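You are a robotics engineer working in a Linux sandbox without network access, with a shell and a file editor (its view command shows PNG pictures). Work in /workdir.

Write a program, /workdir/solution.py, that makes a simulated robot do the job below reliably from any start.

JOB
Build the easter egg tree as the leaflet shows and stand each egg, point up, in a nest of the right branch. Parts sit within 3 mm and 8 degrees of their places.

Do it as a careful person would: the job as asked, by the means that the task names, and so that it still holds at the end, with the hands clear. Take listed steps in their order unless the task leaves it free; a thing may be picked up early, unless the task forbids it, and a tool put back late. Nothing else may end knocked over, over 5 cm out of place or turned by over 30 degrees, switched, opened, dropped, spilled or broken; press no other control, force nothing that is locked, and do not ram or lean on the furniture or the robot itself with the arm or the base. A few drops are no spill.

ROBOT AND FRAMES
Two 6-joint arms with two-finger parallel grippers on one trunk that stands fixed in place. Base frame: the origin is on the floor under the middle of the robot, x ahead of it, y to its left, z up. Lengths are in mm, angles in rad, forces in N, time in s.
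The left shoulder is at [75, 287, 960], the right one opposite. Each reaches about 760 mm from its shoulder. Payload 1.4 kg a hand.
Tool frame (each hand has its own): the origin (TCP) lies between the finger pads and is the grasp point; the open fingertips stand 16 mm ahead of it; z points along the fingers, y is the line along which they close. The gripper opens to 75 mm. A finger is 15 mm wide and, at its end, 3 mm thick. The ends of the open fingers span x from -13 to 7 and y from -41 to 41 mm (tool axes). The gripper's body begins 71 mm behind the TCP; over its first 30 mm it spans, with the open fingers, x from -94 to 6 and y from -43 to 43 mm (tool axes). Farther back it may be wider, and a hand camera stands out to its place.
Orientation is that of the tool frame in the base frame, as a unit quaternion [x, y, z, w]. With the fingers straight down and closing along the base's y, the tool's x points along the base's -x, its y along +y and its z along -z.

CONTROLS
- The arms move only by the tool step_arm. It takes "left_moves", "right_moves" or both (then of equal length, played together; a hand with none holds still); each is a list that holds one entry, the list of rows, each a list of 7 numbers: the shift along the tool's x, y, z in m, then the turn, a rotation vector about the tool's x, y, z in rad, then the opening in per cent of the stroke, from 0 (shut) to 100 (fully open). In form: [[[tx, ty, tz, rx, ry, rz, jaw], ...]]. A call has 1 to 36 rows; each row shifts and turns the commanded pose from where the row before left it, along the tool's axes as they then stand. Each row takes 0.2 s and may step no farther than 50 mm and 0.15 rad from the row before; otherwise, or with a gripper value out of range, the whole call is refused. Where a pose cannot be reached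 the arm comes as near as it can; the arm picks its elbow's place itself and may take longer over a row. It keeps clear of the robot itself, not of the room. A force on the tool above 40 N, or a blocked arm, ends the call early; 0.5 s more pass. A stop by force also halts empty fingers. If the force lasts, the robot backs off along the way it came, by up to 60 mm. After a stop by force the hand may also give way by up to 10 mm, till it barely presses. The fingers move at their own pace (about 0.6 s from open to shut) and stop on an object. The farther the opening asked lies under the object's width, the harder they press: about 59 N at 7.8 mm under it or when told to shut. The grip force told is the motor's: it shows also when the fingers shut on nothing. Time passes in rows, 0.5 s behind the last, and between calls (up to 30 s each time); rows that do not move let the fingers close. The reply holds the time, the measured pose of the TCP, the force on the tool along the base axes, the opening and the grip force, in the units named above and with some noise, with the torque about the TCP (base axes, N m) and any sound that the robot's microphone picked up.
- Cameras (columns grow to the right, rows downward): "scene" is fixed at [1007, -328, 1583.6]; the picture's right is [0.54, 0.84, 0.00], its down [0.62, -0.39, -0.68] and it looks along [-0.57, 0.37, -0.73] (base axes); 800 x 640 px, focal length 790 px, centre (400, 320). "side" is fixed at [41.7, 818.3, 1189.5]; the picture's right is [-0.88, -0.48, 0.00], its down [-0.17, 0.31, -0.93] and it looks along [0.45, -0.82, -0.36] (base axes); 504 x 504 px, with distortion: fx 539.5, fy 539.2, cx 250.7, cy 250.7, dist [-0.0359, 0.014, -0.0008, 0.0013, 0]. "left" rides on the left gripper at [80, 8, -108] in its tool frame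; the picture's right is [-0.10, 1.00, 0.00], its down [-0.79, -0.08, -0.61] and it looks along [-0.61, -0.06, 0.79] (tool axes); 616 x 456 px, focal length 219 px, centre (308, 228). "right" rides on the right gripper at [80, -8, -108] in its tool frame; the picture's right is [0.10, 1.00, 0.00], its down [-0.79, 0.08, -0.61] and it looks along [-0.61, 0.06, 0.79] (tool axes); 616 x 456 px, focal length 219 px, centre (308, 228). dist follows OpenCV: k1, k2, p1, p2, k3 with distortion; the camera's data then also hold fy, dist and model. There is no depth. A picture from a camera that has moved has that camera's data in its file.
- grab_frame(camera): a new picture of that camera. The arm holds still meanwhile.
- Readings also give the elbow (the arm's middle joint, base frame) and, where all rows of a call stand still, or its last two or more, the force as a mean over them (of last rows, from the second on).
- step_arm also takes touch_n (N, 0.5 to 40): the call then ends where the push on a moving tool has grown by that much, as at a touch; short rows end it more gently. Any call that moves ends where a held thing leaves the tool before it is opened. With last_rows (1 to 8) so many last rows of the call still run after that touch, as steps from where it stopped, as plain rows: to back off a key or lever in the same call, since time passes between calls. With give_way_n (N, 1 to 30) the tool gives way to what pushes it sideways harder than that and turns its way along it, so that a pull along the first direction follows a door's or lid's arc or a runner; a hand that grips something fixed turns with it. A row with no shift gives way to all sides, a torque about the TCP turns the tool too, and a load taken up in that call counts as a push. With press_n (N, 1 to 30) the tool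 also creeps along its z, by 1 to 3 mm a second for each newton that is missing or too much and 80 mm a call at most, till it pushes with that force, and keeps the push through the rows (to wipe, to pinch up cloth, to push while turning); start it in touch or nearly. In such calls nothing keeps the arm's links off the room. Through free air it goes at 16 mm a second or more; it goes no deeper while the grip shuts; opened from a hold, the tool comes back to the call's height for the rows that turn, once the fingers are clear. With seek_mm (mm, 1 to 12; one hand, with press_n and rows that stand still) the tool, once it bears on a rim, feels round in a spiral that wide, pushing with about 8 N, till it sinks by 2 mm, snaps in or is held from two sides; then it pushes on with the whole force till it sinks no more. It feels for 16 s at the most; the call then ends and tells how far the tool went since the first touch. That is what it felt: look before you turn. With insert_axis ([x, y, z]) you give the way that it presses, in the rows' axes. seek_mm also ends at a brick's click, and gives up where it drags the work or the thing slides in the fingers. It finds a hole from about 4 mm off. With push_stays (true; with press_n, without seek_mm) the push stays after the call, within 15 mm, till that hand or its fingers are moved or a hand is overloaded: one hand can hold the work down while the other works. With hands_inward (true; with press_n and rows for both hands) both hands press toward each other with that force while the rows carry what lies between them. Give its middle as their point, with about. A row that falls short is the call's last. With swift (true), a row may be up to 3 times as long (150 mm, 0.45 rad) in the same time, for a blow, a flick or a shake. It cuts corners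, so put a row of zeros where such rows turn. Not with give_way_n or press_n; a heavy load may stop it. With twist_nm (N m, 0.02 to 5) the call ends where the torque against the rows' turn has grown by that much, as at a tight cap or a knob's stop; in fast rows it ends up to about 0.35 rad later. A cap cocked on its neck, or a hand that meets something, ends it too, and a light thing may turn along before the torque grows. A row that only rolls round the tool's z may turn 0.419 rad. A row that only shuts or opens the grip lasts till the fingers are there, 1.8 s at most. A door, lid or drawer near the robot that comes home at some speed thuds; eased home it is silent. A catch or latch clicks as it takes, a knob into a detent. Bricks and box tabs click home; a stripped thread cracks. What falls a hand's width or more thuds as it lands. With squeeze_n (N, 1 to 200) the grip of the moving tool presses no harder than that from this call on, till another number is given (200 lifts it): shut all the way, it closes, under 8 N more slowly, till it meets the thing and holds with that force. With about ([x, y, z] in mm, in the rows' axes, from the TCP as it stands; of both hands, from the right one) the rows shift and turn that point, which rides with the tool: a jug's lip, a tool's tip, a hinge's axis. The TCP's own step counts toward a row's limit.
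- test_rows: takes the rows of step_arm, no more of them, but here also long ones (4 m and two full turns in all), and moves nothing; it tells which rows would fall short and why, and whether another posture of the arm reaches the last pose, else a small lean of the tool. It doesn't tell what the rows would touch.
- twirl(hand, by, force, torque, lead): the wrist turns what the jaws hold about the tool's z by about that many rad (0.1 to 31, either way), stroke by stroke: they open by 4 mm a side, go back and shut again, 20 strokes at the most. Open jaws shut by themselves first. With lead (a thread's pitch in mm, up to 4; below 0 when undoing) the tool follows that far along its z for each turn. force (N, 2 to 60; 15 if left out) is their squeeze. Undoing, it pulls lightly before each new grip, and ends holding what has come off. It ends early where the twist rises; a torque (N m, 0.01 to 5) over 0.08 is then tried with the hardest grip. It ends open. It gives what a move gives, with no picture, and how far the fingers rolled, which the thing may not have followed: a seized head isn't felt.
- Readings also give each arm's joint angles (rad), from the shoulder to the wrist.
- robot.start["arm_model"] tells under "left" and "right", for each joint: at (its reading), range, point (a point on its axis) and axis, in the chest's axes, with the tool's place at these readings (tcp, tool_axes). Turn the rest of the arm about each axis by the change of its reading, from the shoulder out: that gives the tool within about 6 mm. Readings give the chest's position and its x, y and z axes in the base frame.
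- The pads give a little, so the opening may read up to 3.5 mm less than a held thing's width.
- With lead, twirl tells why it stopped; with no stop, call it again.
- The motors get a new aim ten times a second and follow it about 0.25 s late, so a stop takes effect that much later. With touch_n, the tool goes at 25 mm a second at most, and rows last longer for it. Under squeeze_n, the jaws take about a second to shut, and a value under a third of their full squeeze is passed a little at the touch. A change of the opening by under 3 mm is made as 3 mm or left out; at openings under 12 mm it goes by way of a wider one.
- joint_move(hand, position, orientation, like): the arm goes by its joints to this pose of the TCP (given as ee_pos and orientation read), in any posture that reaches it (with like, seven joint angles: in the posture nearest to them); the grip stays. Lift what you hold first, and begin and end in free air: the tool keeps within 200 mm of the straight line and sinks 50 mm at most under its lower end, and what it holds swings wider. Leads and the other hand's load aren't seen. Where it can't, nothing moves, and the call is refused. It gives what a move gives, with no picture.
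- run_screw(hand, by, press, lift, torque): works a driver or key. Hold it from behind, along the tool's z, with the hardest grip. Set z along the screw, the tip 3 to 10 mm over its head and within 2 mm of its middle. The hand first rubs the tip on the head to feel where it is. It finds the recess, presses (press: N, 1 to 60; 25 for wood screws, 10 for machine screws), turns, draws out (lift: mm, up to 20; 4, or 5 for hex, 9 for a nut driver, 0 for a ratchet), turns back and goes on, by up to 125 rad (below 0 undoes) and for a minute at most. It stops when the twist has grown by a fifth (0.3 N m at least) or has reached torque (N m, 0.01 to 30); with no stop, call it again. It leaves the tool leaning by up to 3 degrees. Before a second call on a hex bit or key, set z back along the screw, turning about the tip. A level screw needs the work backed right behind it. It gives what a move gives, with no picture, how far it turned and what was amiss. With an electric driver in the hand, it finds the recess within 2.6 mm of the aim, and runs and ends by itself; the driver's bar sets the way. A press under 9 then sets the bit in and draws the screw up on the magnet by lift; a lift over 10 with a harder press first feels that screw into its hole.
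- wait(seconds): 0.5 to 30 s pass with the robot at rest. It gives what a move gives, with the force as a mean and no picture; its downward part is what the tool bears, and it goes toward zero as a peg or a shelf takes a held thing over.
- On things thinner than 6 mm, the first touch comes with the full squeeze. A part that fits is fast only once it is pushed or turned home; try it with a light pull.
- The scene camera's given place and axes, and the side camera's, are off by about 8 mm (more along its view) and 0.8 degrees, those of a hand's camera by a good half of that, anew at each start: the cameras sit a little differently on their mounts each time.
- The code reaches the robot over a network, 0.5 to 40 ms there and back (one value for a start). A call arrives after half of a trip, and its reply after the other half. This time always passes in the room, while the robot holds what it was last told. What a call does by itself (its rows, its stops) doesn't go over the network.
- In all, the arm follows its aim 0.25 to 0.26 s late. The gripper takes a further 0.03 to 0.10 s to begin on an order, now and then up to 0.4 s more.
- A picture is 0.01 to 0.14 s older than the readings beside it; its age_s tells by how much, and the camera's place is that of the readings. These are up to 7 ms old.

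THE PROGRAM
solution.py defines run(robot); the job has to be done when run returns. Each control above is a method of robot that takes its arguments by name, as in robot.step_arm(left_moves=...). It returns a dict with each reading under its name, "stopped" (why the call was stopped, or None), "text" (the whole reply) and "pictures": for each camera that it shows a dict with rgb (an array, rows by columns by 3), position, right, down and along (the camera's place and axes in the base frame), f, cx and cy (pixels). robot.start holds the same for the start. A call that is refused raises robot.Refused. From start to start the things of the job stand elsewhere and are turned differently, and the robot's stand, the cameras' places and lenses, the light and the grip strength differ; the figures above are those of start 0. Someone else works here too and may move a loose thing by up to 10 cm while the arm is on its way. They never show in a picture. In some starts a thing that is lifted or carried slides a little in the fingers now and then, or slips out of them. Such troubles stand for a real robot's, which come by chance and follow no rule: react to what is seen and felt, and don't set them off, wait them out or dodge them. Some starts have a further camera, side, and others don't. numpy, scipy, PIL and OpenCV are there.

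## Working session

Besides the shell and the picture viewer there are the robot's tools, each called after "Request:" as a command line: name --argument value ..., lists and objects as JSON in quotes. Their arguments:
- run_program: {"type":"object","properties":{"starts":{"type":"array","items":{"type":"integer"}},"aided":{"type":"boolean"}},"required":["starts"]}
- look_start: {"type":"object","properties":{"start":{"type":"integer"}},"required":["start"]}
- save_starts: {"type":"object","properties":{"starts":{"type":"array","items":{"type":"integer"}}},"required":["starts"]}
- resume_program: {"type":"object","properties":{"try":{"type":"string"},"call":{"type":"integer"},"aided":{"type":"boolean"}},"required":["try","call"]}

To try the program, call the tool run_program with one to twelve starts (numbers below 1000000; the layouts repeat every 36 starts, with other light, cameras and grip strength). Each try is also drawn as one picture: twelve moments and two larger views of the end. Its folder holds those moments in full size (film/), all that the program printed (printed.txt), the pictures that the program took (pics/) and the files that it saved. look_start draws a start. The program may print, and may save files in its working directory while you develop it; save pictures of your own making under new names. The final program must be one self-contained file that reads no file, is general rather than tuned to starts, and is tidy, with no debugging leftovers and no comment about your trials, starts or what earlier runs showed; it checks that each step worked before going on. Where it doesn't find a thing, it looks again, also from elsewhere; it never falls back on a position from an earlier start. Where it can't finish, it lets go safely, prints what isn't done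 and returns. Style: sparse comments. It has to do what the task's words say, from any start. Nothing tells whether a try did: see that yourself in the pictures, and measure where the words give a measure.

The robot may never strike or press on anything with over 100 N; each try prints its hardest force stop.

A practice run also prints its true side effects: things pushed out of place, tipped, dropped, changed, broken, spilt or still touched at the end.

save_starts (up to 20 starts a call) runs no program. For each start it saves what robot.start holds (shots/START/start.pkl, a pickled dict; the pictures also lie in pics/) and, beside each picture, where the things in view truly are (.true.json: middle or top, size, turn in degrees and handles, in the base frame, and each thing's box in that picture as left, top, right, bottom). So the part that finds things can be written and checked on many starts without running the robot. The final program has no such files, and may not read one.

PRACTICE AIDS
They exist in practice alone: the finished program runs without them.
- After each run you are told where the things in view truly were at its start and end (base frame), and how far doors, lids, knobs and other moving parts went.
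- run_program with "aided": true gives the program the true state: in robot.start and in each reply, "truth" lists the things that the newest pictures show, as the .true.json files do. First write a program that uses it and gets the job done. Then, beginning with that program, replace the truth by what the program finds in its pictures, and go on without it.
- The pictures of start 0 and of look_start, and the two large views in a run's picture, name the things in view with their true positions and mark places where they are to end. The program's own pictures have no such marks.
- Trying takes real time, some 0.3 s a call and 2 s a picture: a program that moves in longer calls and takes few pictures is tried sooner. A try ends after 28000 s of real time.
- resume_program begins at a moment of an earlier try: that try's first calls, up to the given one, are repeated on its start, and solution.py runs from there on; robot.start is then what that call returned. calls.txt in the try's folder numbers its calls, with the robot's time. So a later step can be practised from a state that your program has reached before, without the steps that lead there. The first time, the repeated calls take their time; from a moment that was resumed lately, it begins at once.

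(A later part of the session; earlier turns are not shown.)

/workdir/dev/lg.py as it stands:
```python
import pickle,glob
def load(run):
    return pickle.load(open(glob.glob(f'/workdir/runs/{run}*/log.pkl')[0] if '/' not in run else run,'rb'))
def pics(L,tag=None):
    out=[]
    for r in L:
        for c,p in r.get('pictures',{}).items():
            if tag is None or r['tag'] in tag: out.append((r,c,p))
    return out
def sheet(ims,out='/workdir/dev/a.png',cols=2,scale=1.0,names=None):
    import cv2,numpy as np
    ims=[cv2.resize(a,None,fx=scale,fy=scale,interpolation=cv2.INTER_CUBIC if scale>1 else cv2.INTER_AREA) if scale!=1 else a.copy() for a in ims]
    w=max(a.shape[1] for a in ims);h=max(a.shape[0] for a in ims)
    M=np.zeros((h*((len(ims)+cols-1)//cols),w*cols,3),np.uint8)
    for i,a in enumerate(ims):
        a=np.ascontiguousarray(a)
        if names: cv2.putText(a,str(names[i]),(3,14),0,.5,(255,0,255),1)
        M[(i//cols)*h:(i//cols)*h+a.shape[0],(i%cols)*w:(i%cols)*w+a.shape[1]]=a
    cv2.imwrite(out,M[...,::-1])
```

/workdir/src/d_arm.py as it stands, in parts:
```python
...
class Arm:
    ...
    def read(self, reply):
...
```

```bash
cd /workdir && cat src/d_arm.py; cat dev/v1.py
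```

```text
# ---------------------------------------------------------------- arms

class Mishap(Exception):
    """A step did not go as it should."""


UPPER, FORE, WRIST, BEND, TCP = 264.0, 252.24, 74.0, 0.24017, np.array([44.0, 0.0, 166.3])
LOWEST = np.array([-2.3, -1.45, 0.48, -1.47, -1.47, -1.97])
HIGHEST = np.array([2.3, 1.97, 2.95, 1.47, 1.47, 1.97])
PLAY = np.array([3.0, 1.0, 0.7, 0.8, 2.0, 1.3]) / 1000
STROKE, SQUEEZE = 75.0, 20


def links(q):
    """The middles of the shoulder, the elbow and both wrist joints, from the arm's foot."""
    pitch = np.cumsum(q[1:4]) - (0, BEND, 0)
    out = 20 + np.r_[0, np.cumsum((UPPER, FORE, WRIST) * np.sin(pitch))]
    return np.c_[out * np.cos(q[0]), out * np.sin(q[0]), np.r_[0, np.cumsum((UPPER, FORE, WRIST) * np.cos(pitch))]]


def forward(q):
    R = turn(2, q[0]) @ turn(1, q[1] + q[2] + q[3]) @ turn(0, q[4]) @ turn(2, q[5])
    return pose(links(q)[3] + R @ TCP, R)


def inverse(T):
    wrist = T[:3, 3] - T[:3, :3] @ TCP
    swing = np.arctan2(wrist[1], wrist[0])
    M = turn(2, swing).T @ T[:3, :3]
    pitch = np.arctan2(M[0, 2], M[2, 2]) % (2 * np.pi)
    out, up = np.hypot(wrist[0], wrist[1]) - 20 - WRIST * np.sin(pitch), wrist[2] - WRIST * np.cos(pitch)
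    bend = np.arccos(np.clip((out ** 2 + up ** 2 - UPPER ** 2 - FORE ** 2) / (2 * UPPER * FORE), -1, 1))
    lift = np.arctan2(out, up) - np.arctan2(FORE * np.sin(bend), UPPER + FORE * np.cos(bend))
    return np.array([swing, lift, bend + BEND, pitch - lift - bend - BEND,
                     -np.arcsin(np.clip(M[1, 2], -1, 1)), np.arctan2(M[1, 0], M[1, 1])])


def load(q):
    """Roughly, the weight's lever on each joint."""
    levers = 0.62 * np.sin(np.cumsum(q[1:4]))
    return np.r_[0, np.cumsum(levers[::-1])[::-1], 0.4 * np.sin(q[4]) * np.cos(q[1:4].sum()), 0]


def slopes(f, x):
    """How the pose f(x) moves, in its own axes, with each element of x."""
    back = inv(f(x))
    return np.array([twist(back @ f(x + d)) for d in 1e-5 * np.eye(len(x))]).T / 1e-5


def hand_balls(opening):
    """Balls (x, y, z, radius) that fill out the hand, in the tool's axes."""
    z = np.array([15.5, 9, 1, -8, -18, -28, -38, -49, -60])
    backs, thicks = np.interp(-z, (-16, 11, 37, 60), (-7, -26, -47, -92)), np.interp(-z, (-16, 11, 37, 60), (3, 7, 17, 24))
    balls = [(x, side * (opening / 2 + y), c, np.interp(-c, (0, 60), (0, 4)))
             for c, back, thick in zip(z, backs, thicks) for x in np.linspace(back, 6.5, int((6.5 - back) / 11) + 2)
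             for side in (-1, 1) for y in (0, thick)]
    balls += [(x, y, -85, 21) for x in np.linspace(-80, -8, 4) for y in np.linspace(-34, 34, 4)]
    balls += [(-44, 0, c, 37) for c in (-120, -145, -170)]
    return np.array(balls + [(80, 0, -110, 21), (55, 0, -118, 17), (30, 0, -124, 17), (5, 0, -128, 17)])


class Arm:
    """One arm: its readings, a running estimate of how they differ from the truth, and its moves."""

    def __init__(self, robot, name):
        self.robot, self.name, self.sign = robot, name, 1 if name == 'right' else -1
        self.foot = pose((60, -300 * self.sign, 960))
        self.read(robot.start)
        self.command, self.jaw, self.side, self.held = self.told, STROKE, np.zeros(6), None
        self.lag = np.array([(-7, -28, -22, -19, -13, -13), (6, 22, 16, 16, 11, 12)]) / 1000
        picture = robot.start['pictures'].get(name) or robot.grab_frame(camera=name)['pictures'][name]
        axes = Rotation.from_matrix(np.c_[picture['right'], picture['down'], picture['along']]).as_matrix()
        self.mount = inv(self.told) @ pose(picture['position'], axes)
        # Joint offsets, joint sag, the foot's pose and the camera mount's pose.
        self.bias = np.zeros(24)
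        self.doubt = np.diag(np.r_[0.015, 0.02, 0.02, 0.05, 0.04, 0.04, [0.012] * 6,
                                   np.repeat([8, 0.012, 3.5, 0.008], 3)] ** 2)
        self.eye, self.tone = Body(np.eye(4)), None
        self.hand = Thing('hand', inv(self.mount), (4, 4, 4, 0.3, 0.3, 0.3), self.eye)
        self.predict()

    def read(self, reply):
        self.reply, self.opening = reply, reply[self.name + '_grip_width']
        self.told = pose(reply[self.name + '_ee_pos'], Rotation.from_quat(reply[self.name + '_orientation']).as_matrix())
        j = reply[self.name + '_joint angles']
        q = np.array([self.sign * j[0], j[1], j[3], j[4], self.sign * (j[5] - np.pi / 2), self.sign * j[6]])
        scale = np.repeat([10, 1400], 3)
        J, off = slopes(forward, q) * scale[:, None], twist(inv(self.foot @ forward(q)) @ self.told) * scale
        self.q = q + np.linalg.solve(J.T @ J + 1e6 * np.eye(6), J.T @ off)

    def eye_at(self, q, side, bias):
        true = q + bias[:6] + bias[6:12] * load(q) - PLAY * side
        return self.foot @ screw(bias[12:18]) @ forward(true) @ self.mount @ screw(bias[18:])

    def predict(self):
        self.eye.local = self.expected = self.eye_at(self.q, self.side, self.bias)
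        self.H = slopes(lambda bias: self.eye_at(self.q, self.side, bias), self.bias)
        self.eye.cov = self.spread = self.H @ self.doubt @ self.H.T + np.diag(np.repeat([0.1, 3e-4], 3) ** 2)
        self.before = self.foot @ screw(self.bias[12:18])
        self.after = self.mount @ screw(self.bias[18:]) @ self.hand.local
        self.hand.solids = hand_shape(self.opening)

    def learn(self):
        """Take the camera's pose as fitted to a picture into the estimate."""
        seen, cov = self.eye.local, self.eye.cov
        gain = self.doubt @ self.H.T @ np.linalg.inv(self.spread)
        for _ in range(2):
            self.bias = self.bias + gain @ twist(inv(self.eye_at(self.q, self.side, self.bias)) @ seen)
        self.doubt = self.doubt - gain @ (self.spread - cov) @ gain.T
        self.predict()

    def tool(self, q, side=0):
        return self.before @ forward(q + self.bias[:6] + self.bias[6:12] * load(q) - PLAY * side) @ self.after

    def joints(self, T, side=0):
        """The readings at which the tool is truly at T, or None if it cannot get there."""
        q = inverse(inv(self.before) @ T @ inv(self.after)) - self.bias[:6] + PLAY * side
        q = q - self.bias[6:12] * load(q)
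        return q if (q > LOWEST).all() and (q < HIGHEST).all() and q[2] + self.bias[2] > 0.36 else None

    def balls(self, q, hand):
        """Balls that fill out the arm at q, with the given ones in its hand."""
        joints = apply(self.foot, links(q))
        limbs = np.concatenate([np.linspace(a, b, n) for a, b, n in zip(joints, joints[1:], (5, 7, 2))])[2:]
        return np.r_[np.c_[apply(self.tool(q), hand[:, :3]), hand[:, 3]], np.c_[limbs, np.full(len(limbs), 42)]]

    def send(self, aims, rest, **options):
        """Command the joint angles one after the other, then hold still for `rest` rows."""
        rows, jaw = [], float(np.clip(self.jaw / STROKE * 100, 0, 100))
        for aim in aims:
            goal = self.foot @ forward(aim)
            whole = twist(inv(self.command) @ goal)
            for left in range(int(max(np.linalg.norm(whole[:3]) / 48, np.linalg.norm(whole[3:]) / 0.145)) + 1, 0, -1):
                d = twist(inv(self.command) @ goal) / left
                self.command = self.command @ screw(d)
                rows.append([*map(float, d[:3] / 1000), *map(float, d[3:]), jaw])
        rows += [[0, 0, 0, 0, 0, 0, jaw]] * rest
        start = self.q
        for i in range(0, len(rows), 36):
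            reply = self.robot.step_arm(**{self.name + '_moves': [rows[i:i + 36]]}, **options)
            trouble = reply['stopped'] or next((key for key in reply if 'out of reach' in key), None)
            self.read(reply)
            if trouble:
                self.restart()
                break
        self.doubt[:6, :6] += np.eye(6) * (0.004 ** 2 * np.linalg.norm(self.q - start) + 0.0003 ** 2)
        self.predict()
        if trouble:
            raise Mishap(f'the {self.name} arm stopped: {trouble}')

    def restart(self):
        """After a stop, make the commanded pose a known one again."""
        self.command = shifted(self.told, UP * 3)
        try:
            self.robot.joint_move(hand=self.name, position=self.command[:3, 3].tolist(), like=list(self.reply[self.name + '_joint angles']),
                                  orientation=Rotation.from_matrix(self.command[:3, :3]).as_quat().tolist())
        except self.robot.Refused:
            self.command = self.told
        self.read(self.robot.wait(seconds=0.5))

    def follow(self, route, pace=35, ease=False, last=None):
        """Go through the joint angles of the route, at `pace` mm a row, commanding ahead by the joints' friction.

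        With ease, the commands end in the middle of the friction, where no joint creeps on.
        """
        aims, q, run = [], self.q, np.zeros(6)
        for goal in route:
            d = twist(inv(forward(q)) @ forward(goal))
            count = int(max(np.linalg.norm(d[:3]) / pace, np.linalg.norm(d[3:]) / 0.12, abs(goal - q).max() / 0.15)) + 1
            step = (goal - q) / count
            for _ in range(count):
                q, run = q + step, np.where(step * run > 0, run + step, step)
                self.side = np.clip(self.side + step / 0.003, -1, 1)
                aims.append(q + self.lag.mean(0) + self.side * (self.lag[1] - self.lag[0]) / 2)
        pushed = aims[-1]
        self.send(aims + ([pushed, pushed, q + self.lag.mean(0)] if ease else []), 0 if ease else 2)
        for i in np.flatnonzero((abs(run) > 0.009) & (abs(self.q - q) < 0.02)):
            self.lag[int(run[i] > 0), i] += 0.4 * (q[i] - self.q[i])

    def line(self, T, pace=14):
        """Take the tool straight to T."""
        start = self.hand.T
        d = twist(inv(start) @ T)
        count = int(np.linalg.norm(d[:3]) / 25) + 1
        route = [self.joints(start @ screw(d * (k + 1) / count)) for k in range(count)]
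        if route[-1] is None:
            raise Mishap(f'the {self.name} arm cannot reach')
        self.follow([q for q in route if q is not None], pace)

    def run_up(self, away):
        """A small step in all joints, enough to free each from its friction, that moves the tool about by `away`."""
        J = self.hand.T[:3, :3] @ slopes(self.tool, self.q)[:3]
        least, plain = np.array([9, 20, 16, 16, 15, 15]) / 1000, np.linalg.pinv(J) @ away
        steps = [signs * np.maximum(least, signs * plain) for signs in map(np.array, product((-1, 1), repeat=6))]
        return min((step for step in steps if step[1] < 0), key=lambda step: np.linalg.norm(J @ step - away))

    def settle(self, q, back):
        """Back off and come again, so that every joint ends moving and lands alike each time."""
        self.follow([q + back, q + back, q + back / 2, q], 40, ease=True)

    def dip(self, angle):
        """Lower the arm by the shoulder alone; friction holds the other joints where they are."""
        aim = self.q + self.lag.mean(0)
        aim[1] = self.q[1] + self.lag[1, 1]
        self.side[1] = 1
        self.send([aim + np.eye(6)[1] * angle * k / 3 for k in (1, 2, 3)], 2)

    def grip(self, opening):
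        self.jaw = opening
        self.send([], 1 if opening else 3, squeeze_n=SQUEEZE)
import pickle,json,sys,time
sys.path.insert(0,'/workdir/dev')
for _f in ('a_geom','b_shapes','c_vision','d_arm'): exec(compile(open(f'/workdir/src/{_f}.py').read(),_f,'exec'))
import glob
from lg import pics,sheet,load as loadlog
np.set_printoptions(precision=2,suppress=True,linewidth=200)
def kind_of(n): return n.replace(' easter','').replace('pale work ','').replace('egg tree ','').replace('wooden ','')
def truth_things(tr,spread=(.4,.4,.02,.02,.02,.4)):
    out=[]
    for o in tr:
        k=kind_of(o['name'])
        if k not in SHAPES or o['tilt']>5: continue
        c=o['centre'];out.append(Thing(k,upright([c[0],c[1],752],0 if k=='board' else (o['yaw']+90*(k=='bird'))*DEG),spread))
    return out
def camT(p): return pose(p['position'],Rotation.from_matrix(np.c_[p['right'],p['down'],p['along']]).as_matrix())
CAM={h:pose([80,8*s,-108],Rotation.from_matrix(np.array([[-.1*s,1,0],[-.79,-.08*s,-.61],[-.61,-.06*s,.79]]).T).as_matrix()) for h,s in (('left',1),('right',-1))}
def overlay(view,things,m=None,scale=3,crop=None,rgb=None):
    m=m or view.last
    a=cv2.resize(np.uint8(view.rgb if rgb is None else rgb),None,fx=scale,fy=scale,interpolation=cv2.INTER_CUBIC)
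    u=view.project(np.array([apply(things[o].T,x) for o,x in zip(m.owner,m.local)]).reshape(-1,3))
    ms=getattr(m,'miss',np.zeros(len(u)))
    for p,w,r in zip(u,getattr(m,'weight',np.ones(len(u))),ms):
        cv2.circle(a,tuple(map(int,np.round(((p+.5)*scale-.5)*8))),8 if scale>2 else 5,(255,0,255) if w>0.05 and abs(r)<1 else (0,255,255),-1,cv2.LINE_AA,3)
    if crop is not None:
        crop=np.maximum(crop,0);a=a[int(crop[1]*scale):int(crop[3]*scale),int(crop[0]*scale):int(crop[2]*scale)]
    return a
```

```bash
cd /workdir && cat dev/lg.py dev/t16.py; ls shots | head -50; ls shots/0; cat runs/004_start2/calls.txt | head -30; sed -n 1,12p runs/004_start2/printed.txt | cut -c1-600; python3 -c "
import json
d=json.load(open('/workdir/start0/pics/000_left.json'));print(d)
import glob
print(open(glob.glob('/workdir/shots/4/pics/*scene*.true.json')[0]).read()[:3000])"
```

```text
import pickle,glob
def load(run):
    return pickle.load(open(glob.glob(f'/workdir/runs/{run}*/log.pkl')[0] if '/' not in run else run,'rb'))
def pics(L,tag=None):
    out=[]
    for r in L:
        for c,p in r.get('pictures',{}).items():
            if tag is None or r['tag'] in tag: out.append((r,c,p))
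    return out
def sheet(ims,out='/workdir/dev/a.png',cols=2,scale=1.0,names=None):
    import cv2,numpy as np
    ims=[cv2.resize(a,None,fx=scale,fy=scale,interpolation=cv2.INTER_CUBIC if scale>1 else cv2.INTER_AREA) if scale!=1 else a.copy() for a in ims]
    w=max(a.shape[1] for a in ims);h=max(a.shape[0] for a in ims)
    M=np.zeros((h*((len(ims)+cols-1)//cols),w*cols,3),np.uint8)
    for i,a in enumerate(ims):
        a=np.ascontiguousarray(a)
        if names: cv2.putText(a,str(names[i]),(3,14),0,.5,(255,0,255),1)
        M[(i//cols)*h:(i//cols)*h+a.shape[0],(i%cols)*w:(i%cols)*w+a.shape[1]]=a
    cv2.imwrite(out,M[...,::-1])
exec(open('/workdir/dev/v1.py').read())
class Rb: pass
KINDS=['foot','long branch','middle branch','short branch']+[c+' egg' for c in ('red','red','blue','blue','yellow','yellow')]+['trunk piece']*3+['bird']
for st in map(int,sys.argv[1:]):
    t0=time.time()
    rb=Rb();rb.start=pickle.load(open(f'../shots/{st}/start.pkl','rb'));tr={}
    for f in glob.glob(f'../shots/{st}/pics/*.true.json'):
        for o in json.load(open(f))['things']: tr[tuple(o['centre'])]=o
    tr=list(tr.values());B=[o for o in tr if 'board' in o['name']][0]['centre']
    arms=[Arm(rb,h) for h in ('left','right')];views=[View(rb.start['pictures'][a.name],a.eye) for a in arms];msg=''
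    board=Thing('board',upright((B[0],B[1],752)),np.ones(6));things=[board]+[a.hand for a in arms]
    for a,v in zip(arms,views):
        T,a.tone=find_board(v,752)
        a.eye.local=board.T@inv(T)@a.eye.local;a.eye.loosen((10,10,10,2,2,2));v.balance(things,a.tone)
        s=refine([v],things,[a.eye],(30,20,12,6,3,2),[board]);v.balance(things,a.tone)
        s2=refine([v],things,[a.hand],(16,10,5,2),[a.hand])
        msg+=' %s %s board %d %.2f hand %.2f'%(a.name[0],np.round(T[:2,3]-B[:2]),*s[board],s2[a.hand][1])
    g=np.mgrid[-200:191:4,-520:521:4].reshape(2,-1).T;spots=apply(board.T,np.c_[g,np.where((abs(g)<(150,370)).all(1),0,-12)])
    for k in KINDS:
        t=find(views,things,k,spots)
        if t is None: msg+=' | NO '+k;continue
        things.append(t)
        if k=='short branch': refine(views,things,[a.eye for a in arms]+things[3:],(4,2))
        P=np.concatenate([apply(t.T,s.points) for s in t.solids if s.span!=UNSEEN]);c=(P.min(0)+P.max(0))/2
        o=min([o for o in tr if kind_of(o['name'])==k],key=lambda o:np.linalg.norm(c-o['centre']));d=np.linalg.norm((c-o['centre'])[:2])
        dy=wrap(heading(t.T)/DEG-o['yaw']-90*(k=='bird'),{'bird':360,'trunk piece':90,'foot':90}.get(k,180)) if o['tilt']<5 and 'egg' not in k else 0
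        if d>4 or abs(lean(t.T)/DEG-o['tilt'])>15 or abs(dy)>6 or t.quality<.8: msg+=' | %s d%.0f lean %.0f/%d yaw %.0f q%.2f'%(k,d,lean(t.T)/DEG,o['tilt'],dy,t.quality)
    print(st,msg,'%.0fs'%(time.time()-t0),flush=True)
0
1
10
11
12
13
14
15
16
17
18
19
2
20
21
22
23
24
25
26
27
28
29
3
30
31
32
33
34
35
4
5
6
7
8
9
pics
start.pkl
1 2.2 s step_arm
2 2.2 s grab_frame
3 3.5 s step_arm
4 3.5 s grab_frame
5 3.5 s grab_frame
6 6.2 s step_arm
7 6.3 s grab_frame
8 10.2 s step_arm
9 10.2 s grab_frame
10 12.5 s step_arm
11 12.5 s grab_frame
12 14.7 s step_arm
13 14.7 s grab_frame
14 16.6 s step_arm
15 16.6 s grab_frame
16 20.1 s step_arm
17 20.1 s grab_frame
18 23.7 s step_arm
19 25.6 s step_arm
20 25.6 s grab_frame
21 28.5 s step_arm
22 28.5 s grab_frame
23 33.4 s step_arm
24 33.4 s grab_frame
25 36.3 s step_arm
26 40.2 s step_arm
27 40.2 s grab_frame
28 44.5 s step_arm
29 44.6 s grab_frame
30 46.7 s step_arm
began 1798475195.5625288
left survey t 2.2 [330. 260. 930.] err [ 0.3 -2.8 -2. ] e [  5. -27.  20. -17.  -2.  21.] 75.0 None []
right survey t 3.5 [ 330. -220.  930.] err [-2.5  4.5 -0.7] e [ -9. -17.  14. -20.  14.  -8.] 75.0 None []
right r1 t 6.2 [ 350. -240.  880.] err [-4.7 -4.   2.4] e [  3.  14. -12. -11. -16. -22.] 75.0 None []
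right r2 t 10.2 [ 350. -240.  880.] err [-1.  -1.4 -1.1] e [ -5. -12.  11. -12. -12.  23.] 75.0 None []
right r3 t 12.5 [350. -90. 880.] err [ 1.1 -2.2  1.6] e [  4.  19. -20.  16.  -7. -10.] 75.0 None []
right foot t 14.7 [400.  20. 860.] err [ 0.1  2.5 11.6] e [  3.  20.  16. -22.  12. -20.] 75.0 None []
right foot0 t 16.6 [420.  50. 850.] err [ 0.7 -1.3  5. ] e [  7.  26. -26.  25.  16.  19.] 75.0 None []
right foot90 t 20.1 [420.  50. 860.] err [-0.5  0.5  5.9] e [ -7.  27. -27.  22. -17. -18.] 75.0 None []
right  t 23.7 [ 350. -190.  900.] err [ 4.1  6.8 -5.2] e [-12. -25.  12.  16.  11.  11.] 75.0 None []
right lying t 25.6 [ 370. -376.  850.] err [3.1 1.9 5.5] e [ -3.  16.   5.  -1.   4. -21.] 75.0 None []
right lying t 28.5 [ 370. -376.  850.] err [-2.5 -0.6 -4.7] e [  7. -27.  15. -14.   5. -19.] 75.0 None []
{'position': [181.2, 94.8, 1118.0], 'right': [0.1059, 0.9943, 0.0105], 'down': [0.7817, -0.0898, 0.6172], 'along': [0.6146, -0.0572, -0.7868], 'f': 219.0, 'cx': 308.0, 'cy': 228.0, 'age_s': 0.09}
{"time_s": 0.0, "things": [{"name": "trunk piece", "centre": [327.0, -74.0, 754.0], "size": [27.0, 27.0, 62.0], "yaw": 73.0, "tilt": 90, "foot_top_z": [735.0, 772.0], "box": [487, 278, 529, 303]}, {"name": "long branch", "centre": [620.0, 285.0, 760.0], "size": [266.0, 46.0, 17.0], "yaw": -90.0, "tilt": 0, "foot_top_z": [752.0, 769.0], "box": [213, 380, 301, 575]}, {"name": "red easter egg", "centre": [620.0, -115.0, 779.0], "size": [42.0, 42.0, 55.0], "yaw": -90.0, "tilt": 0, "foot_top_z": [752.0, 807.0], "box": [312, 232, 339, 265]}, {"name": "red easter egg", "centre": [540.0, -115.0, 779.0], "size": [42.0, 42.0, 55.0], "yaw": -90.0, "tilt": 0, "foot_top_z": [752.0, 807.0], "box": [362, 236, 388, 269]}, {"name": "trunk piece", "centre": [440.0, -127.0, 783.0], "size":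 [27.0, 27.0, 62.0], "yaw": -90.0, "tilt": 0, "foot_top_z": [752.0, 814.0], "box": [430, 232, 448, 271]}, {"name": "middle branch", "centre": [540.0, 285.0, 760.0], "size": [216.0, 46.0, 17.0], "yaw": -90.0, "tilt": 0, "foot_top_z": [752.0, 769.0], "box": [290, 400, 357, 562]}, {"name": "blue easter egg", "centre": [620.0, -190.0, 779.0], "size": [42.0, 42.0, 55.0], "yaw": -90.0, "tilt": 0, "foot_top_z": [752.0, 807.0], "box": [321, 205, 347, 237]}, {"name": "blue easter egg", "centre": [540.0, -190.0, 779.0], "size": [42.0, 42.0, 55.0], "yaw": -90.0, "tilt": 0, "foot_top_z": [752.0, 807.0], "box": [369, 208, 394, 240]}, {"name": "trunk piece", "centre": [498.0, -359.0, 753.0], "size": [27.0, 27.0, 62.0], "yaw": 96.0, "tilt": 90, "foot_top_z": [740.0, 767.0], "box": [406, 169, 425, 197]}, {"name": "short branch", "centre": [460.0, 285.0, 760.0], "size": [160.0, 46.0, 17.0], "yaw": -90.0, "tilt": 0, "foot_top_z": [752.0, 769.0], "box": [365, 424, 417, 546]}, {"name": "yellow easter egg", "centre": [620.0, -265.0, 779.0], "size": [42.0, 42.0, 55.0], "yaw": -90.0, "tilt": 0, "foot_top_z": [752.0, 807.0], "box": [330, 179, 354, 210]}, {"name": "yellow easter egg", "centre": [540.0, -265.0, 779.0], "size": [42.0, 42.0, 55.0], "yaw": -90.0, "tilt": 0, "foot_top_z": [752.0, 807.0], "box": [375, 182, 400, 213]}, {"name": "wooden bird", "centre": [440.0, -260.0, 782.0], "size": [27.0, 60.0, 59.0], "yaw": -90.0, "tilt": 0, "foot_top_z": [752.0, 811.0], "box": [429, 185, 464, 221]}, {"name": "pale work board", "centre": [520.0, 60.0, 750.0], "size": [740.0, 300.0, 20.0], "yaw": -90.0, "tilt": 0, "foot_top_z": [740.0, 760.0], "box": [184, 192, 486, 618]}, {"name": "egg tree foot", "centre": [540.0, 60.0, 773.0], "size": [120.0, 120.0, 42.0], "yaw": -90.0, "tilt": 0, "foot_top_z": [752.0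, 794.0], "box": [315, 308, 399, 375]}]}
```

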